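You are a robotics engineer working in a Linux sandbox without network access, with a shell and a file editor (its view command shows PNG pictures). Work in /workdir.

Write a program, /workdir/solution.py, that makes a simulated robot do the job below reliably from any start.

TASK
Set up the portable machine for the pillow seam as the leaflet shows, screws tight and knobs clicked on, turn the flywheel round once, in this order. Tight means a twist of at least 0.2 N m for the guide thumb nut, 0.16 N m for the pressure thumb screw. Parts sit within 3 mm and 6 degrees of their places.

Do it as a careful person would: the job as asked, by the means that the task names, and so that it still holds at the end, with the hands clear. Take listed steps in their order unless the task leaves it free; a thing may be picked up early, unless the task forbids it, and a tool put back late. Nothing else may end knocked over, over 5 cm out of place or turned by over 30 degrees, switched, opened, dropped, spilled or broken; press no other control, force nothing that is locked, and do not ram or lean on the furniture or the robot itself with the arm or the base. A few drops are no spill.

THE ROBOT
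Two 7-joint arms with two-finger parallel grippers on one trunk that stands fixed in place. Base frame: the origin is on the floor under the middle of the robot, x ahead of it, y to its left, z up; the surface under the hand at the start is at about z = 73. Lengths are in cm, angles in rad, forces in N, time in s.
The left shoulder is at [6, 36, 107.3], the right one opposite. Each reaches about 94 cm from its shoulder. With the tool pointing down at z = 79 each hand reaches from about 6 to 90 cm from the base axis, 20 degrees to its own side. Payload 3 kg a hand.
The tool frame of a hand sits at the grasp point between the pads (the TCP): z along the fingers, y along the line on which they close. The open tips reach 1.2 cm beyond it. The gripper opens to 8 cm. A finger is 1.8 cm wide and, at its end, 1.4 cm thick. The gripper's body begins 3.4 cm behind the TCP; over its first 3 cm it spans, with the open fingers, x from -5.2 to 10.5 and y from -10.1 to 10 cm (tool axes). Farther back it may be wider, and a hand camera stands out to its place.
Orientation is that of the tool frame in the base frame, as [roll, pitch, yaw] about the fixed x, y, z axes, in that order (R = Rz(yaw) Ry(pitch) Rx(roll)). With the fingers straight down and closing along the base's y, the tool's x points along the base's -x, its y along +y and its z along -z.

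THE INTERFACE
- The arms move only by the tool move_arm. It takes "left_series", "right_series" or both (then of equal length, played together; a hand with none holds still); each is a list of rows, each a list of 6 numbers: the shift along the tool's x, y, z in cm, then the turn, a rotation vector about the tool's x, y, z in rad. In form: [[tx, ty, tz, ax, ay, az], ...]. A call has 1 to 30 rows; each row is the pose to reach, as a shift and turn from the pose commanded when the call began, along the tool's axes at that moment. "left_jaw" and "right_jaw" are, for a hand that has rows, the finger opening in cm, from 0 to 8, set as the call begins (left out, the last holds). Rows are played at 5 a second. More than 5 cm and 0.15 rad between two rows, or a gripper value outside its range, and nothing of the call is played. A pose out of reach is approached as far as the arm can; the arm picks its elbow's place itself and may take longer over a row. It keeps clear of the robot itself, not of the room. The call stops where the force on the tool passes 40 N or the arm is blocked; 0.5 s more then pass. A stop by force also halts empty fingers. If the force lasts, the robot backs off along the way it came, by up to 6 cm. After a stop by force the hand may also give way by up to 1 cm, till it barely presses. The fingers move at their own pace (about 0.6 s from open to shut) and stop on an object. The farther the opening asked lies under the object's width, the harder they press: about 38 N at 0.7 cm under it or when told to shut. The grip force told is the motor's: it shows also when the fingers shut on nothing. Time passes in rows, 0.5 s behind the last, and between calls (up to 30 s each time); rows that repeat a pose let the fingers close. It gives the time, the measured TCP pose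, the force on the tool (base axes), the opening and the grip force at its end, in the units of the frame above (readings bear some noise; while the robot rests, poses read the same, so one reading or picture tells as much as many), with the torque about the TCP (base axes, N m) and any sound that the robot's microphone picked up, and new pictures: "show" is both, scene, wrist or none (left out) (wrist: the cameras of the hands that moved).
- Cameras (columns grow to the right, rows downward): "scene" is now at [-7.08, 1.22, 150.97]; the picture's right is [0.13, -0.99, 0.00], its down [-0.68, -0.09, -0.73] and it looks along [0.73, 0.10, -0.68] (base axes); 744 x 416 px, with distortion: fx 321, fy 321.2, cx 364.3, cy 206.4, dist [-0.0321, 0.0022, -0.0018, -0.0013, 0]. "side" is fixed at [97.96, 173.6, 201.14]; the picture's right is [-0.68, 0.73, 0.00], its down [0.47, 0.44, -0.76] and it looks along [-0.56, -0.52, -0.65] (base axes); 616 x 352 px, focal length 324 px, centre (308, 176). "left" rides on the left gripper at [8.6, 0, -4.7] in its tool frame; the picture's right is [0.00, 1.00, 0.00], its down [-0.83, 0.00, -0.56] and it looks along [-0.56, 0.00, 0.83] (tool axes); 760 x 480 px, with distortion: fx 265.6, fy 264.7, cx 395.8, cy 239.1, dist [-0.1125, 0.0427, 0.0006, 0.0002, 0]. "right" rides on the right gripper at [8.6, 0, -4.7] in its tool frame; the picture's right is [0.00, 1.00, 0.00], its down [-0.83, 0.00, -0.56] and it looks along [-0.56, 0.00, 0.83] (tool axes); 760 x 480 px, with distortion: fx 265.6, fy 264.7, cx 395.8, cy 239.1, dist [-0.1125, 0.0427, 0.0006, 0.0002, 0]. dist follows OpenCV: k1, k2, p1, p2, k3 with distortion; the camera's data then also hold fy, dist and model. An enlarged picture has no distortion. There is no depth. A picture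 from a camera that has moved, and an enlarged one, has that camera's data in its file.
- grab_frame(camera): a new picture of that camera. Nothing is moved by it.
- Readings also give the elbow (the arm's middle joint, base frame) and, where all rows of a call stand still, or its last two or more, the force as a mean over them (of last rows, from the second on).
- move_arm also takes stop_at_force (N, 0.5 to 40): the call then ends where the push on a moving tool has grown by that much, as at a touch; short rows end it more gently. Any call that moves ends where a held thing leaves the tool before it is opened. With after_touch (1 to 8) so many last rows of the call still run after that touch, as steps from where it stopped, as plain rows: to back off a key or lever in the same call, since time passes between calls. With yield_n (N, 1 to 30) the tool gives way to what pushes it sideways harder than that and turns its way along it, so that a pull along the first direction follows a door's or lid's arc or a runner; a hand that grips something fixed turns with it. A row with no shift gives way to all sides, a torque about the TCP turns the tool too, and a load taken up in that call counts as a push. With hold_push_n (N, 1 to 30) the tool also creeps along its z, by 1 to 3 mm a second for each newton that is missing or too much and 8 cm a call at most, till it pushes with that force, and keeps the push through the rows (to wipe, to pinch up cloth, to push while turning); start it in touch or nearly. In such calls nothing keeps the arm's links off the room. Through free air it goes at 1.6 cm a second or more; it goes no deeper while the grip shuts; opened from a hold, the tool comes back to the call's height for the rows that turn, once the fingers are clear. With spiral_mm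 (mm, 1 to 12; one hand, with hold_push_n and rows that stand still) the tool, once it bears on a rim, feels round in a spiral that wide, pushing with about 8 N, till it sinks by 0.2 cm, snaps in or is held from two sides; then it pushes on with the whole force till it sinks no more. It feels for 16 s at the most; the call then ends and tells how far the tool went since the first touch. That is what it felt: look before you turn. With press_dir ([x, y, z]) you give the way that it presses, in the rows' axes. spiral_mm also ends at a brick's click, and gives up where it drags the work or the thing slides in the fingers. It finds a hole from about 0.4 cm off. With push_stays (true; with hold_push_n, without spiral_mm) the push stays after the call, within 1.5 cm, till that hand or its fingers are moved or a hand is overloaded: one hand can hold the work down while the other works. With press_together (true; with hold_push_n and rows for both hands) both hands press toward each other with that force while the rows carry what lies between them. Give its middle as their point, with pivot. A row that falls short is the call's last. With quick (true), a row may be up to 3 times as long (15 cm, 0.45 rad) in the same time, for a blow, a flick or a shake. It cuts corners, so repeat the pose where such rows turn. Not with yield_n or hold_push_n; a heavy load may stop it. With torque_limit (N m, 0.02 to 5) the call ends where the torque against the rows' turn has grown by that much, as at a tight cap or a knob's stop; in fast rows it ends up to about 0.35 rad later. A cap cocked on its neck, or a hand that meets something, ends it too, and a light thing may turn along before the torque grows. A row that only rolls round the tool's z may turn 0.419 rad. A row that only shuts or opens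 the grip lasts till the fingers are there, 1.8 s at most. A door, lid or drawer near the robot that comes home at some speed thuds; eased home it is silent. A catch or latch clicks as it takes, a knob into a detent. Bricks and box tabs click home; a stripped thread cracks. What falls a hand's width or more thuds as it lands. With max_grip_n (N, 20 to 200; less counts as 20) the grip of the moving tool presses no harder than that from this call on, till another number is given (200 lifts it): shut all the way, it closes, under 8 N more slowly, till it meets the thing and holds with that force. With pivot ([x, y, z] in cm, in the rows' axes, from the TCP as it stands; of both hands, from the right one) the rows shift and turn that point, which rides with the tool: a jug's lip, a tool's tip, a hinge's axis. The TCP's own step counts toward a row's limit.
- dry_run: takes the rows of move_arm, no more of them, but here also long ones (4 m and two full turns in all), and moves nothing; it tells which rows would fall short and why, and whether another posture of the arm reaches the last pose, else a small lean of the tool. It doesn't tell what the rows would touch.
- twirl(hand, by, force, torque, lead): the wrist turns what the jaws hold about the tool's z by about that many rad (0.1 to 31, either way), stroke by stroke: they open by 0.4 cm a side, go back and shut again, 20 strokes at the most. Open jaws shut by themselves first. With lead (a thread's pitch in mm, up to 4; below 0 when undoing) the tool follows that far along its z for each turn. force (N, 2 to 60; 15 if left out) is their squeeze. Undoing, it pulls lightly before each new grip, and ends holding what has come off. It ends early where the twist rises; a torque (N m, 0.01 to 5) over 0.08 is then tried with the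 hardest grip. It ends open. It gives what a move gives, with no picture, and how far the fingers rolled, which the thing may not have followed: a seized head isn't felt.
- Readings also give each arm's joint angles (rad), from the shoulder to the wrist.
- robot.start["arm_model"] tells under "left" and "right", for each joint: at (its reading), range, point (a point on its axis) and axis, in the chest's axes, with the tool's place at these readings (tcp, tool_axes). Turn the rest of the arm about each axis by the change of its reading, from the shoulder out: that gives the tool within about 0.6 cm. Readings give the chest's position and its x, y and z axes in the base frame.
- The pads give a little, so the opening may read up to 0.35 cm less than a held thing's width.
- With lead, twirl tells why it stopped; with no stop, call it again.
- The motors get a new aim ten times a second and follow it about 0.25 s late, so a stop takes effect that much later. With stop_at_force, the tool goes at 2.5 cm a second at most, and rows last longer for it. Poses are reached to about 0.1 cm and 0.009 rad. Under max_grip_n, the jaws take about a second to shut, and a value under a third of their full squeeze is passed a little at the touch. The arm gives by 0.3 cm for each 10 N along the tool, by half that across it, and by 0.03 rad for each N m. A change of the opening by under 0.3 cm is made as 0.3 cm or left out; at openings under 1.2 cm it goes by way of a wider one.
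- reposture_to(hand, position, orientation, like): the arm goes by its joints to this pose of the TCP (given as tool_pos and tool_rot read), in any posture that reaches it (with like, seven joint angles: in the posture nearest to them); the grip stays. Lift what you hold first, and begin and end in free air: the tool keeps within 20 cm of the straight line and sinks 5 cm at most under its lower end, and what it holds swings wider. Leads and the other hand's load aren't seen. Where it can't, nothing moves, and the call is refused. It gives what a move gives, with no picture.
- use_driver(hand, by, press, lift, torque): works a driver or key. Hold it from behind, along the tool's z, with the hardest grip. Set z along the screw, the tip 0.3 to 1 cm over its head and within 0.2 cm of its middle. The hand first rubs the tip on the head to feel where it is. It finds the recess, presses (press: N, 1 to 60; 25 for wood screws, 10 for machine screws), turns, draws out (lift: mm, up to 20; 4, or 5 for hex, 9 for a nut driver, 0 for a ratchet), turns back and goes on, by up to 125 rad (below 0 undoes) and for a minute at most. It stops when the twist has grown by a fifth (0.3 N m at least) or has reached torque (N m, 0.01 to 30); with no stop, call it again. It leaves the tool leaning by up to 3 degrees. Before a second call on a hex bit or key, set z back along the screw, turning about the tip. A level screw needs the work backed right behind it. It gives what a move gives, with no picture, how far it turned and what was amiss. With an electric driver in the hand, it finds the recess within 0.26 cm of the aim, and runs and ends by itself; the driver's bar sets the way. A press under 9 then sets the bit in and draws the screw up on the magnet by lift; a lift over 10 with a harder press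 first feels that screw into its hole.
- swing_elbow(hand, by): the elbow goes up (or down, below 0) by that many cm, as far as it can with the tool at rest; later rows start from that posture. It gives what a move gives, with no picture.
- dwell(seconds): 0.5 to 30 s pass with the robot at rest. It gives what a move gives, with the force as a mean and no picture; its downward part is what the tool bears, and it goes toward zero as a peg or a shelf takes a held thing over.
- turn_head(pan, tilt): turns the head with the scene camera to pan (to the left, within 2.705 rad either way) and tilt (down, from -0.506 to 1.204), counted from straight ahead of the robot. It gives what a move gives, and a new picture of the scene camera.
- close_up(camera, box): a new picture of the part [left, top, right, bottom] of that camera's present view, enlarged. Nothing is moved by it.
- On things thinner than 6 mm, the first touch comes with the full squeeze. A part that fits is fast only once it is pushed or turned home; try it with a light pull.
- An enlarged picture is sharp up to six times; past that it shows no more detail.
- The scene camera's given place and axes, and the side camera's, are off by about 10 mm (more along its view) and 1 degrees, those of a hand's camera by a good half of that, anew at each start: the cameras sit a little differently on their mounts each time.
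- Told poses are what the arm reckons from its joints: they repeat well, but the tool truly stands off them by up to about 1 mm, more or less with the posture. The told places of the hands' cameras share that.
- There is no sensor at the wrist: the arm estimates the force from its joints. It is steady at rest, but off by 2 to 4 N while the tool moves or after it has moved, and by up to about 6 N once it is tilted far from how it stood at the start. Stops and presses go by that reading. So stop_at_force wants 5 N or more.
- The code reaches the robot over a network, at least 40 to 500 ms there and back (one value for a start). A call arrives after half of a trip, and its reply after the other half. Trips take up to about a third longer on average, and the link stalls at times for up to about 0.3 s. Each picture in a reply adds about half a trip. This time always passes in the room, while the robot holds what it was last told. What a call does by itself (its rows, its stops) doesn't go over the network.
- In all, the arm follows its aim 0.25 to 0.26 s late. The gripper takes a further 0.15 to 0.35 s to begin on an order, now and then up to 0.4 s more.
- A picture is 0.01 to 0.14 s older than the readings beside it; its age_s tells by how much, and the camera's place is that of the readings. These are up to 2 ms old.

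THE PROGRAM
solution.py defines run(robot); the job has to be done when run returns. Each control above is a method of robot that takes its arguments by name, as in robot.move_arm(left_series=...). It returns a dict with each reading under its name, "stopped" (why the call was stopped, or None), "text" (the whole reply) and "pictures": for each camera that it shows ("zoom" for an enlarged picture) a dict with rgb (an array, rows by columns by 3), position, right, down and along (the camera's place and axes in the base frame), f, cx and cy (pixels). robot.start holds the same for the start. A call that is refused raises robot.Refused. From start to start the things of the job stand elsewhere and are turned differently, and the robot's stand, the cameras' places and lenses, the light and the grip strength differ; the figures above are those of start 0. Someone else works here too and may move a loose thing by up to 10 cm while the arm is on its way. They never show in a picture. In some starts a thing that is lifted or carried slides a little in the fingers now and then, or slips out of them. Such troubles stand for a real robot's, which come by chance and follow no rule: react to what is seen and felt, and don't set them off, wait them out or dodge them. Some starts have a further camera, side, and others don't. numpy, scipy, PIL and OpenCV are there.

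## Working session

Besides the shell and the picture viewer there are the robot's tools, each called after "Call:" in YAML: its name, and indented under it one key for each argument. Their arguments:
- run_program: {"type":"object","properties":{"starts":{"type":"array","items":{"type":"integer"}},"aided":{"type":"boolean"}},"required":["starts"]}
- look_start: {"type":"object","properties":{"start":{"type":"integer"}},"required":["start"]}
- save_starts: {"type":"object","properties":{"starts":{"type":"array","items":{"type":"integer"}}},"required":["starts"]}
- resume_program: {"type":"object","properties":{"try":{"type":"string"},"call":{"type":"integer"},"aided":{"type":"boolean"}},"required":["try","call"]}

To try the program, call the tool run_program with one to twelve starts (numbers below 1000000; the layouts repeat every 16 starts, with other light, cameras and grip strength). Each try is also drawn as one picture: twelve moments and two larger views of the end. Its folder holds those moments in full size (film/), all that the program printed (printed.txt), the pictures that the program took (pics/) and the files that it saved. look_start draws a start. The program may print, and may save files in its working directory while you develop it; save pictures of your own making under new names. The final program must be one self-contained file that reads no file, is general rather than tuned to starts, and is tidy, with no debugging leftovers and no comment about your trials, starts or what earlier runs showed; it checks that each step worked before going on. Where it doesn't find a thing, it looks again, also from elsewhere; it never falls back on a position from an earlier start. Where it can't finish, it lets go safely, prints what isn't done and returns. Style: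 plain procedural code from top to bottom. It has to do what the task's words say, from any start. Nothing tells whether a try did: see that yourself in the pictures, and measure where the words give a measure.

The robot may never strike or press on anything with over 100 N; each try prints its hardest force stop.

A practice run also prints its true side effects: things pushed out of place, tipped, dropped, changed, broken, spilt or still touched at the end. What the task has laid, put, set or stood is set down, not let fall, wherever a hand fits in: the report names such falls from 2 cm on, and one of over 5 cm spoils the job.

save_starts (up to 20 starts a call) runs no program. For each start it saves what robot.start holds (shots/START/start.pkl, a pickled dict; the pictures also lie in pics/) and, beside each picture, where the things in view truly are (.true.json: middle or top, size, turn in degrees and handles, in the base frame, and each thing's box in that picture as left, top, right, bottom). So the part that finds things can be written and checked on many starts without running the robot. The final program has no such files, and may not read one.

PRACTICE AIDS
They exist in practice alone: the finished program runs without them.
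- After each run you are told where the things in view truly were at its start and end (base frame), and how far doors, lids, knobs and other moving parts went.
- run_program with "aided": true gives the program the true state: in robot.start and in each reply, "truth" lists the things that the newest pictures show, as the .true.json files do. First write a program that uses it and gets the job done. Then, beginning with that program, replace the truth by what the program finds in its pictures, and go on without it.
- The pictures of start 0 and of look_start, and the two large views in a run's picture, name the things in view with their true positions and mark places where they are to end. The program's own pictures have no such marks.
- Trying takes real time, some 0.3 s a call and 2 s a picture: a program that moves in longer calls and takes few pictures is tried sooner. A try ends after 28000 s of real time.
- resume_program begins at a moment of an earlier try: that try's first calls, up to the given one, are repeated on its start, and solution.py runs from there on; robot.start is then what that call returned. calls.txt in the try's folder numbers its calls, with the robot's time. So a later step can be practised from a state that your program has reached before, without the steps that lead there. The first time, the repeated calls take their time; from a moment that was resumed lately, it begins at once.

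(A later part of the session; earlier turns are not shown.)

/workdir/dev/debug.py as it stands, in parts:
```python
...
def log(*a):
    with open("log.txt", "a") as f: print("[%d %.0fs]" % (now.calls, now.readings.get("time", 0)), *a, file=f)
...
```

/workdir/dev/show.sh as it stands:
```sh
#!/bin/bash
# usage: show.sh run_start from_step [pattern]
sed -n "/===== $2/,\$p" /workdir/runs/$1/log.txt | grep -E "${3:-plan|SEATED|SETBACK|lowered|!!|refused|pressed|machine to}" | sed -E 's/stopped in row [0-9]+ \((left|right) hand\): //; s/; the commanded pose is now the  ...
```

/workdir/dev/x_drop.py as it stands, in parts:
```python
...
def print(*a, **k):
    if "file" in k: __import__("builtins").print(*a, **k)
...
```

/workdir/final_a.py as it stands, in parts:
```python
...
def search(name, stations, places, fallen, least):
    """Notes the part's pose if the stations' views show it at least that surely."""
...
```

```bash
cd /workdir && cat src/22_models.py && sed -n 60,149p src/40_arm.py
```

```text
def knob_shapes(colour):
    return [drum(1.6, (0.12, 1.6), colour, bevel=0.22), drum(1.51, (0, 0.12), colour),
            drum(1.09, (1.6, 1.6)), drum(0.93, (1.6, 1.6)), drum(0.38, (0, 0.9))]


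def tray_shapes(x, y):
    rims = [block((-x, x), (y - 0.5, y), (0, 1.3), "beige"), block((x - 0.5, x), (-y, y), (0, 1.3), "beige")]
    return [block((0.5 - x, x - 0.5), (0.5 - y, y - 0.5), (0, TRAY_FLOOR), "beige"), *rims, *placed(rims, frame(yaw=180))]


# The machine's frame has x toward the flywheel and y away from its front; every origin is the middle of the foot.
WELL, STUD, WHEEL = (-9.35, -3.26), (-3.28, -4.84), (19.25, 1.9, 16.8)
PRESSURE, TENSION, WIDTH, STUB, WINDER = [(x, 1.9) for x in (-9.9, -4.1, 1.9, 8.3, 14.7)]
TRAYS, TRAY_FLOOR, LEAFLET_LEAN, PIN_LEAN, WALL = ("wide tray", "narrow tray"), 0.7, 30, 99, -80.5
SHAPES = {
    "machine": [
        drum(1.74, (4.0, 4.55), None, WELL),
        block((-11.95, -6.75), (-5.15, -1.37), (4.55, 5.3)),
        block((-17.8, 17.8), (-6.95, 6.95), (0, 1.47), "teal"),
        block((-13.33, 17.78), (-6.94, 6.94), (1.47, 5.3), "slate"),
        block((-11.3, 16.75), (-1.19, 4.94), (15.4, 20.5), "white", 0.3),
        block((-12.37, -6.67), (-1.19, 4.94), (11.4, 19.5), "white", 0.3),
        block((10.93, 17.8), (-1.19, 4.94), (4.0, 19.5), "white", 0.3),
        *placed([drum(1.25, (-2.8, 2.8), "white")], frame((-11.12, 1.9, 19.25), roll=90)),
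        *placed([drum(1.25, (-2.8, 2.8), "white")], frame((16.55, 1.9, 19.25), roll=90)),
        *placed([drum(3.14, (-1.3, 1.15), "teal", bevel=0.46)], frame(WHEEL, pitch=90)),
        *placed([drum(1.9, (1.2, 2.05), "teal", bevel=0.24)], frame((14.55, 0, 12.6), roll=90)),
        block((-10.06, -8.65), (0.43, 3.53), (6.9, 7.0), "steel"),
        drum(0.25, (7.0, 11.3), "steel", (-9.38, 2.85)),
        drum(0.25, (5.3, 5.77), "steel", (-7.44, -0.05), 0.1),
        drum(0.25, (5.3, 5.77), "steel", (-11.24, -6.24), 0.1),
        drum(0.25, (5.3, 6.1), "steel", (-5.27, -4.84), 0.1),
        drum(0.29, (5.3, 7.9), "steel", STUD, 0.1),
        drum(0.34, (1.47, 3.15), "steel", (-15.6, -4.0), 0.1),
        drum(0.34, (1.47, 3.15), "steel", (-15.6, 4.0), 0.1),
        drum(0.39, (20.5, 21.65), "steel", PRESSURE, 0.1),
        *[drum(0.34, (20.5, 21.35), "steel", at, 0.12) for at in (TENSION, WIDTH, STUB)],
        drum(0.26, (20.8, 22.4), "steel", WINDER, 0.09),
        drum(0.84, (20.5, 20.8), "steel", WINDER),
        drum(0.43, (20.5, 21.8), "slate", (16.38, 2.87), 0.03)],
    "mat": [block((-21.0, 21.0), (-26.0, 26.0), (0, 0), "mat")],
    "wall": [block((-120, 90), (-150, WALL), (0, 150), "white")],    # in the mat's frame
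    "basket": [block((-10.7, 10.7), (-9.8, 9.8), (0, 5.9), "brown")],
    "leaflet": placed([block((0, 0.2), (-24, 24), (0, 38.0), "white")], frame(pitch=LEAFLET_LEAN)),
    "wide tray": tray_shapes(15.3, 9.85),
    "narrow tray": tray_shapes(15.3, 8.25),
    "case": [drum(1.7, (0, 1.35), "black"), drum(1.1, (0.2, 1.1)), drum(1.25, (1.1, 1.35))],
    "bobbin": [drum(1.02, (1.05, 1.15), "white"), drum(0.96, (0.08, 1.05), "orange"), drum(1.02, (0, 0.08), "white"),
               drum(0.31, (0, 1.15))],
    "plate": [block((-2.8, 2.8), (-5.3, 5.3), (0, 0.5), "steel"), block((-1.7, 1.7), (-3.4, 0.0), (0, 0.5)),
              drum(0.32, (0, 0.5), None, (1.9, 1.5)), drum(0.32, (0, 0.5), None, (-1.9, -4.7))],
    "cover": [block((-1.95, 1.95), (-1.95, 1.95), (0.5, 0.68), "sky"), block((-1.6, 1.6), (-1.6, 1.6), (0, 0.5), "sky"),
              block((-1.07, 1.07), (-0.28, 0.28), (0.68, 1.58), "sky")],
    "guide": [block((-1.28, 3.17), (-3.57, -0.85), (0, 1.0), "olive"),
              block((-1.28, -0.37), (-0.85, 3.57), (0, 1.0), "olive"),
              block((-3.17, -1.28), (1.65, 3.57), (0.55, 1.22), "olive"),
              drum(0.33, (0, 1.0), None, (-0.42, -2.2)), drum(0.37, (0, 1.0), None, (1.58, -2.2))],
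    "nut": [drum(1.28, (0.3, 1.4), "steel", bevel=0.04), drum(0.75, (0, 0.3), "steel"), drum(0.33, (0, 1.4)), drum(0.75, (0, 0))],
    "extension": [block((-2.13, 2.13), (-6.97, 6.97), (0, 3.78), "slate"),
                  drum(0.42, (0, 1.7), None, (0, -4.0)), drum(0.42, (0, 1.7), None, (0, 4.0))],
    "width knob": knob_shapes("red"),
    "tension knob": knob_shapes("teal"),
    "screw": [drum(1.31, (0.15, 1.7), "steel", bevel=0.22), drum(1.18, (0, 0.15), "steel"), drum(0.43, (0, 1.3))],
    "spare bobbin": [drum(1.02, (1.08, 1.15), "blue"), drum(0.42, (0.07, 1.08), "blue"), drum(1.02, (0, 0.07), "blue"),
                     drum(0.31, (0, 1.15))],
    "pin": [drum(1.17, (0, 1.15), "white", bevel=0.14), drum(0.3, (1.15, 6.95), "white", bevel=0.12), drum(0.39, (0, 0.9))],
    "felt": [drum(1.59, (0, 0.38), "green"), drum(0.37, (0, 0.38))],
    "spool": [drum(1.3, (4.14, 4.38), "cream"), drum(1.22, (0.25, 4.14), "orange"), drum(1.3, (0, 0.25), "cream"),
              drum(0.36, (0, 4.38))],
    "cap": [drum(1.46, (0, 1.3), "yellow", bevel=0.15), drum(0.36, (0, 1.0))],
}

# Log ratios of red and blue to green and log brightness, against the table's wood; then how much each may vary.
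COLOURS = {
    "mat": (-0.47, 0.10, -0.62, 0.14, 0.07, 0.45), "beige": (-0.05, 0.06, -0.12, 0.03, 0.04, 0.45),
    "green": (-0.55, -0.14, -0.55, 0.2, 0.12, 0.55), "cream": (-0.10, 0.13, 0.3, 0.04, 0.05, 0.4),
    "orange": (0.55, -0.38, -0.7, 0.3, 0.25, 0.7), "blue": (-0.45, 0.58, -0.25, 0.25, 0.19, 0.7),
    "teal": (-0.42, 0.28, -0.5, 0.17, 0.09, 0.7), "red": (0.68, 0.16, -0.57, 0.35, 0.14, 0.7),
    "yellow": (0.05, -0.7, -0.15, 0.13, 0.38, 0.6), "black": (-0.12, 0.24, -1.05, 0.08, 0.1, 0.65),
    "slate": (-0.155, 0.29, -0.35, 0.06, 0.07, 0.7), "white": (-0.12, 0.21, 0.25, 0.06, 0.09, 0.65),
    "steel": (-0.12, 0.22, 0.0, 0.07, 0.11, 0.85), "sky": (-0.23, 0.30, 0.22, 0.08, 0.08, 0.45),
    "olive": (-0.103, 0.09, -0.35, 0.03, 0.07, 0.8), "brown": (0.09, -0.14, -0.55, 0.07, 0.1, 0.5),
    "fabric": (0.25, 0.15, -0.3, 0.3, 0.2, 0.7),
}


        angles, margins = solve_arm(hand, pose[None], postures[-1][None], 6)
        postures.append(angles[0])
        margin = min(margin, margins[0])
    return np.array(postures[1:]), margin


def obstacles(*but):
    return [shape for shape in known_shapes(*but) if shape.colour]


def standing(shapes):
    """Those that stand out over the trays' floors."""
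    return [shape for shape in shapes if shape.pose[2, 3] + shape.half[2] > now.table + 0.9 or shape.half[0] < 9]


def clearance(points, shapes, enough=3.0):
    """For each set of points, how near it comes to the shapes."""
    gaps, centres = np.full(len(points), enough), points.mean(1)
    radii = length(points - centres[:, None]).max(1)
    for shape in shapes:
        near = distance_to(shape, centres) - radii < np.where(gaps > 0, gaps, -np.inf)
        if near.any():
            gaps[near] = np.minimum(gaps[near], distance_to(shape, points[near]).min(1))
    return gaps


def carry_all(poses, points):
    return points @ poses[:, :3, :3].swapaxes(1, 2) + poses[:, None, :3, 3]


def hand_room(poses, opening, shapes):
    """How much room the fingers and the rest of the hand have at each pose."""
    fingers = carry_all(poses, np.vstack([skin_of(shape, 0.45) for shape in hand_shapes(opening)[:6]]))
    body = carry_all(poses, np.vstack([skin_of(shape, 1.1) for shape in hand_shapes(opening)[6:]]))
    grounded = np.minimum(clearance(fingers, shapes), fingers[..., 2].min(1) - now.table) < -0.2
    return (np.where(grounded, -1, clearance(fingers + 0.25 * UP, standing(shapes))),
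            np.minimum(clearance(body, shapes), body[..., 2].min(1) - now.table))


def other(hand):
    return HANDS[hand == "left"]


def forearm_room(hand, angles, shapes):
    """How far the arm stays from the shapes, the table and the other hand in each posture."""
    tools, points, axes = arm_frames(hand, angles)
    elbow, wrist, flange, inward = points[:, 3], points[:, 5], points[:, 6], (8.2 if hand == "right" else -8.2) * axes[:, 5]
    balls = np.stack([flange - back * tools[:, :3, 2] for back in (0, 4.5, 9, 13.5)]
                     + [wrist + part * (elbow - wrist) + side * inward * (1 - part)
                        for part in (0, 0.15, 0.3, 0.5, 0.75, 1) for side in (0, 1)], 1)
    apart = length(np.hstack([balls[..., :2], tools[:, None, :2, 3]]) - PARKED[other(hand)]).min(1) - 18
    return np.min([clearance(balls, shapes, 10.0), clearance(points[:, 2:4], shapes, 14.0) - 4,
                   balls[..., 2].min(1) - now.table, apart], 0) - 5.5


def is_near(pose, second, distance):
    """Whether two poses are alike, a turn of 4 degrees counting as about a centimetre."""
    return length(to_twist(inverse(pose) @ second) * (1, 1, 1, 15, 15, 15)) < distance


def rate_paths(paths, opening, shapes, hands=HANDS):
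    """Rates ways out from a place. paths[i] lists tool poses from that place to the travel height.

    For each hand that can follow one, yields an approach: its merit, both its ends, the posture at its top and the
    room that the fingers have. It counts for less if something blocks the camera's sight or the closing fingers, or if
    one like it has failed.
    """
    fingers, body = np.full((2, len(paths)), 3.0)
    for poses in paths.swapaxes(0, 1):
        free = (fingers > 0) & (body > 0.1)
        if free.any():
            fingers[free], body[free] = np.minimum((fingers[free], body[free]), hand_room(poses[free], opening, shapes))
    numbers = np.flatnonzero((fingers > 0) & (body > 0.1))
    if not len(numbers):
        return
    sight = carry_all(paths[numbers, 0], np.linspace((1, 0, 0), (8.4, 0, -4.6), 12))
    hampered = (clearance(sight, standing(shapes)) < 0.3) | (hand_room(paths[numbers, 0], opening - SLACK, shapes)[0] < 0)
    for hand in hands:
        angles, margin, room = postures_for(hand, paths[numbers, 0]), 0.4, 3.0
        for poses in paths[numbers].swapaxes(0, 1):
            angles, margins = solve_arm(hand, poses, angles, 10)
            margin, room = np.minimum(margin, margins), np.minimum(room, forearm_room(hand, angles, shapes))
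        for i in np.flatnonzero((margin > 0.1) & (room > 0.3)):
            merit = 3 * min(fingers[numbers[i]], 0.8) + 1.5 * np.sqrt(body[numbers[i]]) + 0.3 * room[i] + 6 * margin[i]
            merit -= 3 * (hampered[i] + sum(is_near(pose, paths[numbers[i], 0], 4) for pose in now.failed))
            yield SimpleNamespace(hand=hand, number=numbers[i], merit=merit - 0.2 * abs(angles[i, [2, 4, 6]]).sum(),
                                  tool=paths[numbers[i], 0], top=paths[numbers[i], -1], posture=angles[i],
                                  room=fingers[numbers[i]])
```

```bash
cd /workdir && cat dev/hover.py; ls runs | sed 's/_start.*//' | uniq -c | tail -14; cat dev/debug.py
```

```text
# true offset (mm, machine axes) at the first hover, against that when seated; and first-try misses
import glob,re,sys,numpy as np
from collections import defaultdict
D=defaultdict(list)
for d in sorted(sum([glob.glob('/workdir/runs/%s_*'%r) for r in sys.argv[1].split(',')],[])):
    try: T={int(l[1:l.index(']')]):l for l in open(d+'/trace.txt')}
    except: continue
    for part in open(d+'/log.txt').read().split('===== ')[1:]:
        step=part.split('\n')[0]; L=part.splitlines()[1:]; lined=False; h=None; n=0
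        for l in L:
            if '] machine 0' in l: lined=True
            if lined and '] lowered' in l:
                n+=1
                if h is None:
                    t=T[int(l[1:l.index(' ')])-1].split('| pin')[0]; h=np.array(re.findall(r'\[([^\[\]]*)\] yaw',t)[0].split(),float)
            if 'SEATED' in l and h is not None:
                s=np.array(re.findall(r'true \[(.*?)\]',l)[0].split(),float); D[step].append((*h[:2]*10,*s[:2]*10,n>1,int(d.split('start')[1]))); break
for k,v in D.items():
    v=np.array(v); e=v[:,:2]-v[:,2:4].mean(0)
    print('%-13s'%k,len(v),'seated %4.1f %4.1f | hover-seat %4.1f±%.1f %4.1f±%.1f | miss'%(*v[:,2:4].mean(0),e[:,0].mean(),e[:,0].std(),e[:,1].mean(),e[:,1].std()),' '.join('%d(%.1f,%.1f)'%(r[5],*(r[:2]-r[2:4])) for r in v if r[4]))
      1 034
     12 035
      1 036
      1 037
      1 038
      1 039
      1 040
     12 041
      1 042
      4 043
     10 044
      1 045
     12 046
      6 048

# ---- debugging aids
import pickle, base64, zlib, time as _time
np.set_printoptions(precision=2, suppress=True, linewidth=200)
DEG = np.array([1, 1, 1, 57.3, 57.3, 57.3])
AB={'portable machine':'machine','bobbin case':'case','wound bobbin':'bobbin','throat plate':'plate','bobbin cover':'cover','half-inch edge guide':'guide','guide thumb nut':'nut','bed extension':'extension','width knob':'width knob','tension knob':'tension knob','pressure thumb screw':'screw','spare bobbin':'spare bobbin','spool holder pin':'pin','spool felt':'felt','top spool':'spool','spool cap':'cap'}
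now.calls = 0; now.done_stages = []; TRUTH = {}; KEPT = [0]; LASTM = []; LASTP = {}
def log(*a):
    with open("log.txt", "a") as f: print("[%d %.0fs]" % (now.calls, now.readings.get("time", 0)), *a, file=f)
_call = call
def call(control, **arguments):
    reply = _call(control, **arguments)
    t = reply.get("truth")
    if t:
        for th in (t["things"] if isinstance(t, dict) and "things" in t else t):
            if th["name"] in AB: TRUTH[AB[th["name"]]] = th
    if "machine" in TRUTH:
        m = np.r_[TRUTH["machine"]["centre"], TRUTH["machine"]["yaw"] / 8, TRUTH["machine"]["tilt"]]
        if LASTM and abs(m - LASTM[-1]).max() > 0.25 and now.subject != "machine": log("MOVED", (m - LASTM[-1]) * (1, 1, 1, 8, 1))
        LASTM.append(m)
    for n, th in TRUTH.items():
        held = getattr(now, "load", None) and now.load.name == n
        if n in LASTP and n != "machine" and not held and length(np.subtract(th["centre"], LASTP[n][0])) > 0.9:
            log("SHIFT", n, np.subtract(th["centre"], LASTP[n][0]), "since", LASTP[n][1], control, "hands %.0f %.0f" % tuple(length(tool(h)[:3, 3] - th["centre"]) for h in HANDS))
        if n not in LASTP or LASTP[n][2] is not th: LASTP[n] = th["centre"], now.calls, th
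    with open("trace.txt", "a") as f:
        n = getattr(now, "subject", None); h = now.load.hand if getattr(now, "load", None) else None
        print("[%d]" % now.calls, control[:5], {k: v for k, v in arguments.items() if k[-3:] in ("jaw", "h_n", "rce")}, h and now.readings[h + "_ft_force"], h and tool(h)[:3, 3], n in STEPS and on_machine(n), "| pin" if n in ON_PIN else "", on_machine("pin") if n in ON_PIN else "", file=f)
    return reply
def err(name, pose=None, spot=None):
    pose = now.poses.get(name) if pose is None else pose
    if name not in TRUTH or pose is None: return ""
    t = TRUTH[name]
    if name == "machine":
        s = (0, 0, 0) if spot is None else spot
        return "ERR %s yaw %.1f" % (carry(pose, s) - carry(frame((*t["centre"][:2], t["centre"][2] - 11.2), t["yaw"]), s), (yaw_of(pose) - t["yaw"] + 180) % 360 - 180)
    return "ERR %s tilt %.0f/%d" % (carry(pose, middle(name)) - t["centre"], np.degrees(np.arccos(np.clip(pose[2, 2], -1, 1))), t["tilt"])
def on_machine(name):
    if name not in TRUTH or "machine" not in TRUTH: return ""
    m, t = TRUTH["machine"], TRUTH[name]
    return "%s yaw %.0f tilt %d" % (carry(inverse(frame((*m["centre"][:2], m["centre"][2] - 11.2), m["yaw"])), t["centre"]) - middle(name) - STEPS[name].seat, t["yaw"] - m["yaw"], t["tilt"])
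def descr(a):
    T=a.tool; y=np.degrees(np.arctan2(-T[0,1],T[1,1])); t=np.degrees(np.arctan2(-T[2,0],-T[2,2]))
    return '%s(%.0f,%.0f) y%.0f t%.0f m%.1f'%(a.hand[0],T[0,3],T[1,3],y,t,a.merit)
def keep(views, name, pose):
    for v in views:
        p,a=outline(v,edges_of(SHAPES[name]),pose); k=in_sight(v,p,placed(SHAPES[name],pose)+known_shapes(name)); im=v.image.copy()
        for q in np.round(project(v,p[k])).astype(int): im[q[1]-1:q[1]+2,q[0]-1:q[0]+2]=(255,0,255); im[q[1],q[0]]=(255,255,0)
        KEPT[0]+=1; cv2.imwrite("k%03d_%03d_%s.jpg"%(now.calls,KEPT[0],name.replace(" ","")),im[::-1,::-1,::-1])
def checkpoint(name):
    if name in now.done_stages or name in SKIP: return True
    pickle.dump({k: v for k, v in vars(now).items() if k not in ("robot", "readings")}, open("state_%s.pkl" % name.replace(" ", ""), "wb"))
    now.done_stages.append(name); log("=====", name)
    if name == STOP: raise SystemExit
    return False
def restore(robot):
    if "arm_model" in robot.start and robot.start.get("time", 0) == 0: return False
    vars(now).update(clicked=set(), aim=None, failed=[], run_down=0)
    vars(now).update(pickle.loads(zlib.decompress(base64.b64decode(STATE))), robot=robot, tools={}); note_readings(robot.start)
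    return True
def final_look():
    m = now.poses.get("machine", frame((65, 10, 73)))
    call("turn_head", pan=float(np.arctan2(m[1, 3], m[0, 3] + 7)), tilt=0.75)
    log("FINAL", "; ".join("%s %s" % (n, on_machine(n)) for n in STEPS))
```

```bash
cd /workdir && python3 dev/hover.py 041,043,044,048; for r in runs/04[1348]_*; do echo -n "$r: "; W=200 dev/show.sh $(basename $r) plate . 2>/dev/null | sed '/===== cover/,$d' | grep -E "plan plate.*True|pressed|SETBACK" | sed -E 's/.*plan plate [lr][^ ]* [^ ]* [^ ]* [^ ]* ([lr])[^ ]* [^ ]* (t[0-9]+) (m[^ ]*) True/\1 \2 \3/; s/.*pressed.*sank.*/SANK/; s/.*pressed 8 \[[^]]*\] (\[[^]]*\]).*/FAIL\1/; s/.*SETBACK/SB/' | tr '\n' ';' | cut -c1-170; echo; done
```

```text
case          31 seated -0.6 -0.5 | hover-seat  1.3±6.1 -2.9±14.6 | miss 145(35.0,-83.2)
bobbin        28 seated -0.7 -0.4 | hover-seat  0.3±0.6 -0.1±0.8 | miss 
plate         29 seated -0.5 -0.6 | hover-seat -0.0±0.5 -0.0±0.7 | miss 158(1.3,-0.6) 168(1.3,-0.6) 173(1.0,0.2) 177(-1.1,0.8)
cover         30 seated -0.4 -0.3 | hover-seat  0.1±0.5 -0.1±0.7 | miss 
guide         29 seated -1.0 -0.5 | hover-seat  0.2±0.6 -0.7±0.7 | miss 160(0.0,-1.0) 161(-0.3,-2.3) 165(-0.5,-3.0) 167(0.0,-2.0) 172(0.0,-1.0)
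nut           29 seated  0.0 -0.6 | hover-seat  2.2±13.2 -3.3±17.7 | miss 144(-0.3,1.8) 148(0.3,2.4) 152(0.2,1.0) 154(-1.9,3.0) 167(0.2,0.6) 170(0.2,-2.7) 172(72.2,-97.4)
extension     23 seated -0.9 -0.2 | hover-seat  0.5±0.7 -0.2±1.0 | miss 157(1.2,0.8) 173(1.3,-1.8)
width knob    23 seated -0.1  0.0 | hover-seat -0.0±0.9  0.6±0.8 | miss 145(0.8,1.2) 152(0.2,1.0) 158(0.0,1.0) 164(-1.6,1.7) 170(-1.3,1.9)
tension knob  23 seated -0.2 -0.2 | hover-seat  0.2±1.0  0.6±1.1 | miss 145(-1.3,1.8) 148(-0.2,1.0) 154(-0.1,1.0) 157(-0.7,1.2) 158(1.0,1.0) 170(-2.4,2.7)
screw         22 seated -0.2 -0.0 | hover-seat -0.2±0.9  0.3±1.6 | miss 145(-2.4,1.5) 151(0.0,2.0) 157(-0.8,1.2) 164(-0.2,1.4) 169(0.3,2.2) 170(-1.5,2.8) 171(2.0,-0.1)
spare bobbin  21 seated -0.1 -0.1 | hover-seat  0.1±0.5  0.1±1.2 | miss 151(0.0,2.0) 152(1.2,0.8) 164(-0.6,2.0) 173(-0.7,-2.1)
pin           21 seated -0.2 -0.5 | hover-seat -0.0±0.6 -0.4±1.1 | miss 
felt          20 seated -0.3 -0.1 | hover-seat  0.1±1.0 -0.2±1.1 | miss 168(3.0,0.9)
spool         20 seated  0.2 -0.8 | hover-seat -0.1±0.7  0.0±1.2 | miss 
cap           20 seated -0.0 -0.1 | hover-seat  0.5±1.1 -1.5±1.8 | miss 148(2.5,-2.6)
runs/041_start144: l t31 m1.8;SB the plate is not where it was;l t31 m1.8;

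runs/041_start145: r t31 m2.8;SB the right hand met something on its way;l t31 m-2.5;SB the plate is not where it was;l t31 m-2.5;

runs/041_start148: l t31 m2.0;

runs/041_start151: l t31 m2.1;

runs/041_start152: l t31 m2.8;

runs/041_start153: l t31 m2.8;

runs/041_start154: r t31 m2.9;

runs/041_start155: l t31 m2.7;

runs/041_start156: SB the left hand met something on its way;SB no hand can bring the plate to its place;SB no hand can bring the plate to its place;SB no hand can bring the plate to its pl

runs/041_start157: r t31 m2.9;

runs/041_start158: l t31 m1.0;SANK;SANK;

runs/041_start159: l t31 m1.8;

runs/043_start160: SB dropped;l t31 m1.7;

runs/043_start161: r t31 m2.9;SB dropped;r t31 m2.3;

runs/043_start162: r t31 m3.0;SB dropped;r t31 m3.0;

runs/043_start163: l t31 m1.2;SB dropped;SB the plate is nowhere to be seen;

runs/044_start164: l t31 m1.6;

runs/044_start165: l t31 m2.7;

runs/044_start166: 
runs/044_start167: l t31 m2.1;

runs/044_start168: l t31 m2.4;SANK;FAIL[1.5, 1.4, 6.9];

runs/044_start169: l t31 m2.6;

runs/044_start170: r t31 m2.9;

runs/044_start171: l t31 m2.8;

runs/044_start172: l t31 m0.4;

runs/044_start173: r t31 m2.9;FAIL[-3.3, -1.5, 8.0];FAIL[0.6, -1.6, 1.2];

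runs/048_start148: l t31 m2.0;

runs/048_start154: r t31 m2.9;

runs/048_start167: l t31 m2.1;

runs/048_start172: l t31 m0.4;

runs/048_start175: l t31 m1.7;

runs/048_start177: r t31 m2.9;FAIL[2.2, -18.0, 12.5];FAIL[-1.5, -0.8, 9.6];SB ('the machine is not where it was', 'machine');SB there is no room to set the plate down;SB there is no room to
```

```bash
cd /workdir && for r in 041_start158 044_start168 044_start173; do echo $r; W=190 dev/show.sh $r plate . | sed '/===== cover/,$d' | grep -E "lowered|pressed|SEATED|SETBACK|MOVED"; done; grep -E "^\[2(0[6-9]|1[0-6]|2[5-9]|3[0-5])\]" runs/048_start177/trace.txt | cut -c1-170
```

```text
041_start158
[210 367s] lowered [0.01 0.02 0.22] [1.4, -1.4, 0.5] ERR [-0.08 -0.16 0.21] tilt 1/1
[211 373s] pressed 8 [-0.07 -0.08 0.34] [0.5, -1.0, 1.0] : it sank and bears again, ['ch: [-0.1, -0.07, 0.0]'] [-0.06 0.05 0.05] yaw -1 tilt 1
[212 374s] lowered [-0.07 -0.07 0.25] [0.1, -1.7, -1.0] ERR [-0.06 -0.16 0.24] tilt 1/1
[225 397s] lowered [0.2 0.01 0.46] [0.8, -1.0, -2.5] ERR [-0.09 -0.09 0.15] tilt 0/0
[226 404s] pressed 8 [0.09 0.06 0.26] [0.8, -1.8, 0.0] : it sank and bears again, [': [-0.12, 0.05, -0.29]'] [-0.16 0.05 0.05] yaw 0 tilt 0
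[227 406s] lowered [0.08 0.06 0.16] [1.1, -1.3, -0.3] ERR [-0.01 -0.14 0.16] tilt 0/0
[232 413s] SEATED plate 0.87 [-0.04 -0.09 0.02 -0.09 -0.05 -0.08] true [-0.16 -0.05 -0.15] yaw 0 tilt 0
044_start168
[187 291s] lowered [0.07 0.05 0.23] [3.3, 2.7, 7.5] ERR [0.18 0.07 0.09] tilt 0/0
[188 297s] pressed 8 [-0.03 -0.04 0.32] [1.8, 3.6, 2.5] : it sank and bears again, ['h: [-0.11, -0.08, 0.0]'] [0.04 -0.15 0.15] yaw 0 tilt 1
[189 299s] lowered [-0.03 -0.04 0.22] [1.8, 3.4, 2.4] ERR [0.18 0.08 0.08] tilt 1/1
[201 319s] lowered [0.16 0.05 0.37] [0.7, 1.4, 0.4] ERR [0.17 0.06 0.03] tilt 0/0
[202 336s] pressed 8 [-0.14 0.14 0.3] [1.5, 1.4, 6.9] ['ch: [-0.24, 0.02, 0.0]'] [-0.09 0.11 0.15] yaw 0 tilt 2
[203 338s] lowered [-0.16 0.14 0.2] [0.7, 2.0, 1.5] ERR [0.15 0.15 0.06] tilt 0/2
[208 344s] SEATED plate 0.89 [-0.03 0.08 -0.03 0.02 -0.01 0.65] true [-0.09 0.01 -0.15] yaw 0 tilt 0
044_start173
[185 366s] lowered [-0.06 0.03 0.25] [-0.6, -1.2, 0.2] ERR [-0.17 0.02 0.06] tilt 0/2
[186 384s] pressed 8 [-0.02 0.05 0.34] [-3.3, -1.5, 8.0] ['uch: [0.04, 0.03, 0.0]'] [-0.03 -0. 0.15] yaw -1 tilt 2
[188 387s] lowered [-0.05 0. 0.24] [0.6, -0.8, 0.0] ERR [-0.15 -0.01 0.05] tilt 0/2
[198 409s] lowered [0.23 -0.02 0.52] [-0.5, -0.3, -2.1] ERR [-0.16 -0.03 0.14] tilt 0/1
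[199 418s] pressed 8 [-0.55 0.66 0.5] [0.6, -1.6, 1.2] [': [-0.78, 0.54, -0.08]'] [-0.54 -0.6 0.35] yaw 3 tilt 0
[200 420s] lowered [-0.5 0.61 0.39] [1.5, -2.4, 0.6] ERR [-0.1 -0.01 0.01] tilt 0/0
[213 447s] lowered [-0.11 0.11 0.2] [1.7, -1.1, 0.9] ERR [-0.14 -0.02 -0.09] tilt 0/0
[218 455s] SEATED plate 0.90 [-0.07 -0.04 0. -0.01 -0.02 -0.06] true [-0.13 -0.02 -0.15] yaw 0 tilt 0
[206] close {} [-0.6, -0.9, 0.7] [59.08 10.82 81.25] [-1.3  -6.05  1.75] yaw 0 tilt 0  
[207] move_ {'stop_at_force': 10} [0.4, -2.6, 0.8] [64.28  7.67 80.18] [-0.07 -0.07  0.65] yaw 0 tilt 0  
[208] close {} [0.4, -2.6, 0.8] [64.28  7.67 80.18] [-0.07 -0.07  0.65] yaw 0 tilt 0  
[209] move_ {'stop_at_force': 10} [-0.1, -2.0, 0.3] [64.37  7.64 80.24] [-0.11  0.03  0.75] yaw 0 tilt 0  
[210] move_ {} [-0.1, -1.9, 0.9] [64.38  7.67 80.12] [-0.11  0.03  0.65] yaw 0 tilt 0  
[211] move_ {} [-0.1, -1.9, 0.7] [64.38  7.68 80.12] [-0.11  0.03  0.65] yaw 0 tilt 0  
[212] move_ {'stop_at_force': 7} [0.9, -2.0, 2.1] [64.31  7.73 79.75] [-0.17 -0.1   0.25] yaw 0 tilt 0  
[213] move_ {'hold_push_n': 8} [2.2, -18.0, 12.5] [63.95  7.7  79.76] [-0.04 -0.09  0.25] yaw -2 tilt 2  
[214] move_ {} [6.4, -9.9, 5.1] [63.95  7.7  79.77] [-0.04 -0.09  0.25] yaw -2 tilt 2  
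[215] move_ {'stop_at_force': 7} [0.8, -2.8, 2.0] [63.95  7.69 79.76] [-0.04 -0.09  0.25] yaw -2 tilt 2  
[216] move_ {'stop_at_force': 14} [-3.0, -0.8, 1.8] [64.34  7.79 80.06] [-0.2  -0.01  0.65] yaw 0 tilt 2  
[225] move_ {} [-10.6, -1.0, 8.1] [64.3   7.7  79.76] [-0.2  -0.01  0.25] yaw 0 tilt 0  
[226] move_ {} [-13.4, -0.8, 10.3] [64.3   7.7  79.76] [-0.2  -0.01  0.25] yaw 0 tilt 0  
[227] move_ {} [-9.6, -1.6, 13.2] [64.62  7.69 79.74] [-0.24  0.09  0.25] yaw 0 tilt 0  
[228] move_ {'stop_at_force': 7} [0.0, -2.9, 1.6] [64.72  7.66 79.74] [-0.14  0.12  0.25] yaw 0 tilt 0  
[229] move_ {'hold_push_n': 8} [-1.5, -0.8, 9.6] [64.75  8.04 79.79] [-0.61 -0.05  0.35] yaw 3 tilt 0  
[230] move_ {} [-0.2, 0.0, 4.4] [64.74  7.87 79.74] [-0.42  0.02  0.35] yaw 3 tilt 0  
[231] move_ {'stop_at_force': 7} [0.2, -1.2, 2.6] [64.72  7.84 79.74] [-0.42  0.02  0.35] yaw 3 tilt 0  
[232] move_ {'stop_at_force': 14} [4.0, -1.0, 4.4] [64.46  7.57 79.75] [ 0.05 -0.13  0.35] yaw 0 tilt 0  
[233] move_ {} [5.3, -6.1, 0.2] [59.17 10.65 79.59] [-1.35 -4.54  0.15] yaw -3 tilt 0  
[234] move_ {} [0.9, -1.4, 1.0] [58.89 10.97 86.65] [-1.64 -4.94  6.85] yaw -3 tilt 12  
[235] close {} [0.9, -1.4, 1.0] [58.89 10.97 86.65] [-1.64 -4.94  6.85] yaw -3 tilt 12  
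```

```bash
cd /workdir && cat > /tmp/ih.py <<'E'
import glob,re,numpy as np
from collections import defaultdict
D=defaultdict(list)
for d in sorted(sum([glob.glob('/workdir/runs/%s_*'%r) for r in '035,041,043,044,048'.split(',')],[])):
    for part in open(d+'/log.txt').read().split('===== ')[1:]:
        step=part.split('\n')[0]; seq=[]; seen=None
        for l in part.splitlines()[1:]:
            m=re.search(r'ERR \[(.*?)\]',l)
            if '] seen' in l and m: seen=float(m.group(1).split()[2])
            if 'gripped' in l: seq=[seen]; D[step].append((d[-12:],seq))
            if 'in hand' in l and m: seq.append(float(m.group(1).split()[2]))
for k,v in D.items():
    v=[(d,s) for d,s in v if len(s)>3 and s[0] is not None]
    if not v: continue
    a=np.array([(s[0],s[1],s[-1]) for d,s in v])
    print('%-13s'%k,len(v),' '.join('%5.2f±%.2f'%(a[:,i].mean(),a[:,i].std()) for i in range(3)),' '.join('%s%s'%(d[-3:],np.round(s,1).tolist()) for d,s in v if max(np.abs(s))>0.27)[:230].replace(', ',','))
E
python3 /tmp/ih.py; cat src/32_fit.py
```

```text
case          44  0.01±0.07  0.04±0.07  0.05±0.07 
bobbin        41 -0.44±2.94  0.03±0.06  0.05±0.07 161[-19.0,0.1,0.0,0.0,0.1]
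plate         41  0.08±0.07  0.03±0.09  0.06±0.15 158[0.1,0.1,0.4,0.4,0.3,0.2,0.3,0.3] 167[0.3,0.3,0.2,0.3,0.2] 177[0.0,-0.0,0.0,-0.0,-0.0,0.2,0.3,0.5,0.8]
cover         40  0.01±0.06  0.02±0.06  0.06±0.16 163[0.0,0.1,1.1,1.0,1.0]
guide         38  0.02±0.07  0.02±0.07  0.01±0.08 
nut           39  0.03±0.07  0.02±0.08  0.03±0.10 167[0.3,0.3,0.3,0.2,0.2] 172[-0.0,-0.0,0.1,0.4,0.4]
extension     43  0.10±0.11  0.10±0.12  0.07±0.12 164[0.0,0.5,0.1,0.0,0.0] 167[0.2,0.3,0.2,0.3,0.3] 167[0.3,0.2,0.2,0.2,0.3] 167[0.3,0.2,0.2,0.3,0.2] 167[0.3,0.2,0.3,0.2,0.3]
width knob    32  0.05±0.09  0.05±0.10  0.06±0.09 129[0.3,0.3,0.2,0.3,0.2] 155[0.2,0.2,0.3,0.2,0.3,0.2]
tension knob  32  0.05±0.07  0.05±0.07  0.06±0.07 
screw         31  0.09±0.06  0.05±0.07  0.08±0.08 
spare bobbin  29  0.02±0.07  0.02±0.08  0.02±0.09 129[0.2,0.3,0.2,0.3,0.2]
pin           29  0.04±0.07  0.01±0.08 -0.01±0.06 
felt          29  0.01±0.07 -0.01±0.09 -0.04±0.12 148[-0.2,-0.3,-0.3,-0.2,-0.3,-0.3] 168[-0.0,-0.1,-0.1,-0.2,-0.2,-0.3,-0.1,-0.2,-0.2,-0.2,-0.2,-0.2,-0.2,-0.2,-0.3,-0.2,-0.2,-0.3,-0.2,-0.2,-0.3,-0.3,-0.3,-0.3,-0.2,-0.3,-0.4]
spool         28 -0.02±0.07 -0.01±0.09 -0.02±0.10 148[-0.2,-0.2,-0.2,-0.3,-0.2,-0.3]
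cap           29  0.06±0.08  0.01±0.10 -0.01±0.17 135[0.2,0.1,0.0,0.0,0.1,-0.9,-0.8,-1.0,-1.0,-0.7] 148[-0.2,-0.3,-0.2,-0.3,-0.3,-0.3,-0.3,-0.3,-0.2,-0.3]
# ---------------------------------------------------------------- fitting shapes to pictures

def outline(view, edges, pose):
    """Points of the edges as this view sees them, with their directions."""
    points, along, radius = carry(pose, edges[:, :3]), edges[:, 3:6] @ pose[:3, :3].T, edges[:, 6:7]
    aside = np.cross(along, camera_of(view)[:3, 3] - points)
    near = np.minimum(abs(radius) / (length(aside)[:, None] + 1e-9), 1)
    aside = unit(aside)
    return points + radius * np.sqrt(1 - near ** 2) * aside + abs(radius) * near * np.cross(aside, along), along


def edge_offsets(view, points, along, reach):
    """For each point: the way across its edge, how far that way the picture's edge lies, and how clear it is."""
    across = unit(np.cross(along, points - camera_of(view)[:3, 3]))
    pixel = np.median(length(points - camera_of(view)[:3, 3])) / view.lens[0, 0]
    reach = max(reach, 2.5 * pixel)
    steps = np.arange(-np.ceil(reach / pixel) - 3, np.ceil(reach / pixel) + 3.1, 0.5) * pixel
    strip = (points[:, None, None] + across[:, None, None] * steps[:, None, None]
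             + along[:, None, None] * pixel * np.arange(-3, 3.1, 1.5)[:, None])
    profile = sample(view.image, project(view, strip)).astype(np.float32).mean(2)
    slope = length(cv2.GaussianBlur(profile[:, 4:] - profile[:, :-4], (7, 1), 1.3))
    before, peak, after, steps = slope[:, :-2], slope[:, 1:-1], slope[:, 2:], steps[3:-3]
    clearness = peak ** 2 / (peak ** 2 + 9 ** 2) * ((peak >= before) & (peak > after))
    best = np.arange(len(points)), np.argmax(clearness * peak ** 0.25 * np.exp(-(steps / reach) ** 2), 1)
    finer = (before[best] - after[best]) / np.minimum(before[best] - 2 * peak[best] + after[best], -1e-6)
    return across, steps[best[1]] + np.clip(finer, -1, 1) * pixel / 4, clearness[best], pixel


def fit(shapes, pose, views, doubt, axes=None, reaches=(0.4, 0.2, 0.1, 0.06), others=(), within=None):
    """Moves the shapes till their edges lie on those in the views.

    doubt says how far pose may be off (three shifts, three turns) in the frame axes. within keeps to the edges
    that near to its origin. Returns the pose and the share of the edges in sight that were found.
    """
    edges, axes = edges_of(shapes), pose if axes is None else axes
    if within:
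        edges = edges[length(carry(pose, edges[:, :3]) - axes[:3, 3]) < within]
    stiffness, twist, share = 1 / np.r_[doubt[:3], np.radians(doubt[3:])] ** 2, np.zeros(6), 0
    for reach in reaches:
        seen = None
        for _ in range(3):
            trial = axes @ from_twist(twist) @ inverse(axes) @ pose
            outlines = [outline(view, edges, trial) for view in views]
            seen = seen or [in_sight(view, points + edges[:, 7:] * unit(points - camera_of(view)[:3, 3]),
                                     placed(shapes, trial) + list(others))
                            for view, (points, _) in zip(views, outlines)]
            rows = []
            for view, (points, along), keep in zip(views, outlines, seen):
                if keep.any():
                    across, offset, clearness, pixel = edge_offsets(view, points[keep], along[keep], reach)
                    across, lever = across @ axes[:3, :3], carry(inverse(axes), points[keep]) - twist[:3]
                    broadside = length(np.cross(along[keep], unit(points[keep] - camera_of(view)[:3, 3])))
                    rows.append(np.c_[across, np.cross(lever, across), offset, clearness, broadside, np.full(keep.sum(), pixel)])
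            if not rows:
                return pose, 0
            rows = np.vstack(rows)
            effect, (offset, clearness, broadside, pixel), change = rows[:, :6], rows[:, 6:].T, np.zeros(6)
            for slack in reach * np.array([1, 0.5, 0.3, 0.25]):
                weight = clearness * broadside ** 2 / (slack ** 2 + (offset - effect @ change) ** 2) / 8
                change = np.linalg.solve(effect.T @ (effect * weight[:, None]) + np.diag(stiffness),
                                         effect.T @ (weight * offset) - stiffness * twist)
            twist += change
            share = np.sum(clearness * (abs(offset) < np.maximum(reach / 2, 1.5 * pixel))) / max(len(rows), 30)
    return axes @ from_twist(twist) @ inverse(axes) @ pose, share
```

```bash
cd /workdir && for s in 148 154 167 172 175 177; do echo "== $s"; W=220 dev/show.sh 048_start$s nut . | awk '/stroke/{f=1} f' | python3 -c "
import sys,re,numpy as np
L=sys.stdin.read().splitlines(); M=[];C=[];N=[]
for l in L:
    m=re.search(r'machine ([\d.]+) .*ERR \[(.*?)\] yaw (\S+)',l)
    if m: M.append([float(m.group(1)),*map(float,m.group(2).split()),float(m.group(3))])
    m=re.search(r'stroke.*\] \[(.*?)\] yaw (\S+) tilt \S+ \S+ \[(.*?)\] (\S+) \w+',l)
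    if m: C.append([*map(float,m.group(3).split(',')[:2]),float(m.group(4))]); N.append(m.group(1))
M=np.array(M);C=np.array(C); np.set_printoptions(precision=2,suppress=True)
print(len(M),'share min',M[:,0].min(),'err mean',M[:,1:].mean(0),'max',abs(M[:,1:]).max(0),'machine',C[0],C[len(C)//2],C[-1],N[-1]); print(L[-2][:170])"; done; W=200 dev/show.sh 048_start175 nut stroke | tail -24 | cut -c1-150
```

```text
== 148
25 share min 0.49 err mean [-0.13  0.14  0.02  0.18] max [0.38 0.25 0.09 1.7 ] machine [  68.2   12.8 -100. ] [ 67.4  14.4 -96. ] [ 67.   15.2 -97. ] 0.06 -0.09 -0.6
[640 1181s] SEATED nut 0.69 [0.01 0.03 -0.01 1.01 -0.13 -0.] true [0.06 -0.09 -0.6] yaw 184 tilt 0
== 154
22 share min 0.33 err mean [-0.14  0.25  0.12 -0.83] max [0.38 0.41 0.18 1.7 ] machine [  63.9    1.8 -100. ] [ 63.7   2.5 -98. ] [ 62.9   3.6 -97. ] -0.04 -0.1 -0.6
[595 1108s] SEATED nut 0.71 [0.02 -0.08 0.04 -0.31 -0.21 0.] true [-0.04 -0.1 -0.6] yaw 60 tilt 0
== 167
28 share min 0.55 err mean [-0.15  0.08 -0.01 -0.7 ] max [0.27 0.15 0.04 1.  ] machine [ 72.1  11.  -90. ] [ 71.7  11.9 -88. ] [ 71.   12.7 -88. ] -0.09 -0.05 -0.6
[570 1129s] SEATED nut 0.73 [0.02 0.02 -0. 0.41 -0.14 -0.] true [-0.09 -0.05 -0.6] yaw 22 tilt 0
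== 172
19 share min 0.51 err mean [-0.08  0.03 -0.05  0.42] max [0.27 0.24 0.1  1.2 ] machine [ 66.3  19.1 -90. ] [ 67.1  19.8 -91. ] [ 67.4  20.1 -91. ] -0.04 -0.02 -0.6
[675 1306s] SEATED nut 0.65 [-0. 0.02 -0.01 0.57 0.09 -0.] true [-0.04 -0.02 -0.6] yaw -27 tilt 0
== 175
29 share min 0.56 err mean [-0.22  0.03 -0.05 -1.2 ] max [0.39 0.1  0.1  1.7 ] machine [ 70.   13.8 -89. ] [ 69.5  14.3 -87. ] [ 69.2  14.6 -87. ] -0.08 0.01 -0.6
[618 1246s] SEATED nut 0.69 [0.04 0. -0.01 0.33 0.11 0.] true [-0.08 0.01 -0.6] yaw 27 tilt 0
== 177
25 share min 0.62 err mean [-0.21  0.11 -0.06 -1.49] max [0.35 0.25 0.1  2.2 ] machine [  63.5   -1.9 -107. ] [  62.9   -1.  -105. ] [  62.6   -0.5 -105. ] 0.04 -0.07 -0.6
[746 1555s] SEATED nut 0.73 [0.16 0.02 0.02 0.38 0.04 0.] true [0.04 -0.07 -0.6] yaw 86 tilt 0
[500 991s] stroke -0.05 [-1.0, 0.0, 0.1] [-0.08 0.01 -0.6] yaw 85 tilt 0 26.1 [69.4, 14.3, 84.2] -87.0 True
[504 1002s] stroke 0.17 [-1.2, -1.5, 1.9] [-0.08 0.01 -0.6] yaw 37 tilt 0 26.3 [69.4, 14.3, 84.2] -87.0 True
[508 1012s] stroke 0.17 [-1.1, 1.3, 1.5] [-0.08 0.01 -0.6] yaw 36 tilt 0 26.0 [69.4, 14.3, 84.2] -87.0 True
[513 1022s] stroke 0.18 [-1.0, 0.0, 1.7] [-0.08 0.01 -0.6] yaw 35 tilt 0 25.9 [69.4, 14.3, 84.2] -87.0 True
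[518 1032s] stroke 0.15 [-2.8, -0.5, 0.0] [0.02 0. -0.6] yaw 34 tilt 0 25.9 [69.4, 14.4, 84.2] -87.0 True
[523 1044s] stroke 0.14 [-1.7, -0.7, 0.9] [0.02 -0.1 -0.6] yaw 33 tilt 0 26.5 [69.4, 14.4, 84.2] -87.0 True
[528 1054s] stroke 0.27 [-2.0, 1.0, 0.5] [0.02 -0.1 -0.6] yaw 33 tilt 0 26.3 [69.4, 14.4, 84.2] -87.0 True
[533 1066s] stroke -0.01 [0.8, 1.1, 1.5] [-0.08 -0.09 -0.6] yaw 32 tilt 0 26.1 [69.4, 14.4, 84.2] -87.0 True
[538 1078s] stroke 0.08 [-2.3, -0.4, 1.2] [-0.08 -0.09 -0.6] yaw 32 tilt 0 26.0 [69.4, 14.4, 84.2] -87.0 True
[543 1088s] stroke 0.19 [-1.4, -0.2, 1.3] [-0.08 -0.09 -0.6] yaw 31 tilt 0 25.8 [69.4, 14.4, 84.2] -87.0 True
[548 1100s] stroke 0.06 [-0.5, -0.5, 1.3] [-0.08 0.01 -0.6] yaw 31 tilt 0 26.8 [69.3, 14.4, 84.2] -87.0 True
[553 1112s] stroke 0.14 [-1.8, 0.6, 1.2] [0.02 0. -0.6] yaw 30 tilt 0 26.0 [69.3, 14.5, 84.2] -87.0 True
[558 1123s] stroke 0.09 [-1.5, 1.3, 2.8] [0.02 0. -0.6] yaw 30 tilt 0 26.2 [69.3, 14.5, 84.2] -87.0 True
[563 1135s] stroke 0.29 [-1.3, 1.0, 1.7] [0.02 0. -0.6] yaw 30 tilt 0 25.9 [69.3, 14.5, 84.2] -87.0 True
[568 1146s] stroke 0.10 [-0.9, 0.6, 2.9] [0.02 0. -0.6] yaw 29 tilt 0 26.1 [69.3, 14.5, 84.2] -87.0 True
[573 1157s] stroke 0.21 [-1.8, 0.0, 1.7] [0.02 0. -0.6] yaw 29 tilt 0 25.6 [69.3, 14.5, 84.2] -87.0 True
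[578 1168s] stroke 0.23 [-0.5, -0.2, 0.4] [-0.08 -0.09 -0.6] yaw 29 tilt 0 25.9 [69.3, 14.5, 84.2] -87.0 True
[583 1179s] stroke 0.03 [-1.7, 0.4, 1.7] [-0.08 -0.09 -0.6] yaw 28 tilt 0 25.9 [69.3, 14.5, 84.2] -87.0 True
[588 1190s] stroke 0.16 [-0.2, 0.4, 1.4] [-0.08 -0.09 -0.6] yaw 28 tilt 0 26.1 [69.3, 14.5, 84.2] -87.0 True
[593 1199s] stroke -0.11 [-2.5, 1.2, -0.3] [-0.08 -0.09 -0.6] yaw 28 tilt 0 26.2 [69.3, 14.5, 84.2] -87.0 False
[598 1209s] stroke 0.19 [-1.3, 0.1, 1.8] [-0.08 -0.09 -0.6] yaw 28 tilt 0 26.0 [69.3, 14.5, 84.2] -87.0 True
[603 1220s] stroke 0.18 [-1.0, 0.4, 1.7] [0.02 -0.1 -0.6] yaw 27 tilt 0 25.8 [69.3, 14.6, 84.2] -87.0 True
[608 1231s] stroke 0.00 [-2.3, -0.3, 1.2] [0.02 0. -0.6] yaw 27 tilt 0 26.2 [69.2, 14.6, 84.2] -87.0 True
[613 1240s] stroke -0.21 [-1.4, 1.7, 1.5] [-0.08 0.01 -0.6] yaw 27 tilt 0 26.2 [69.2, 14.6, 84.2] -87.0 False
```

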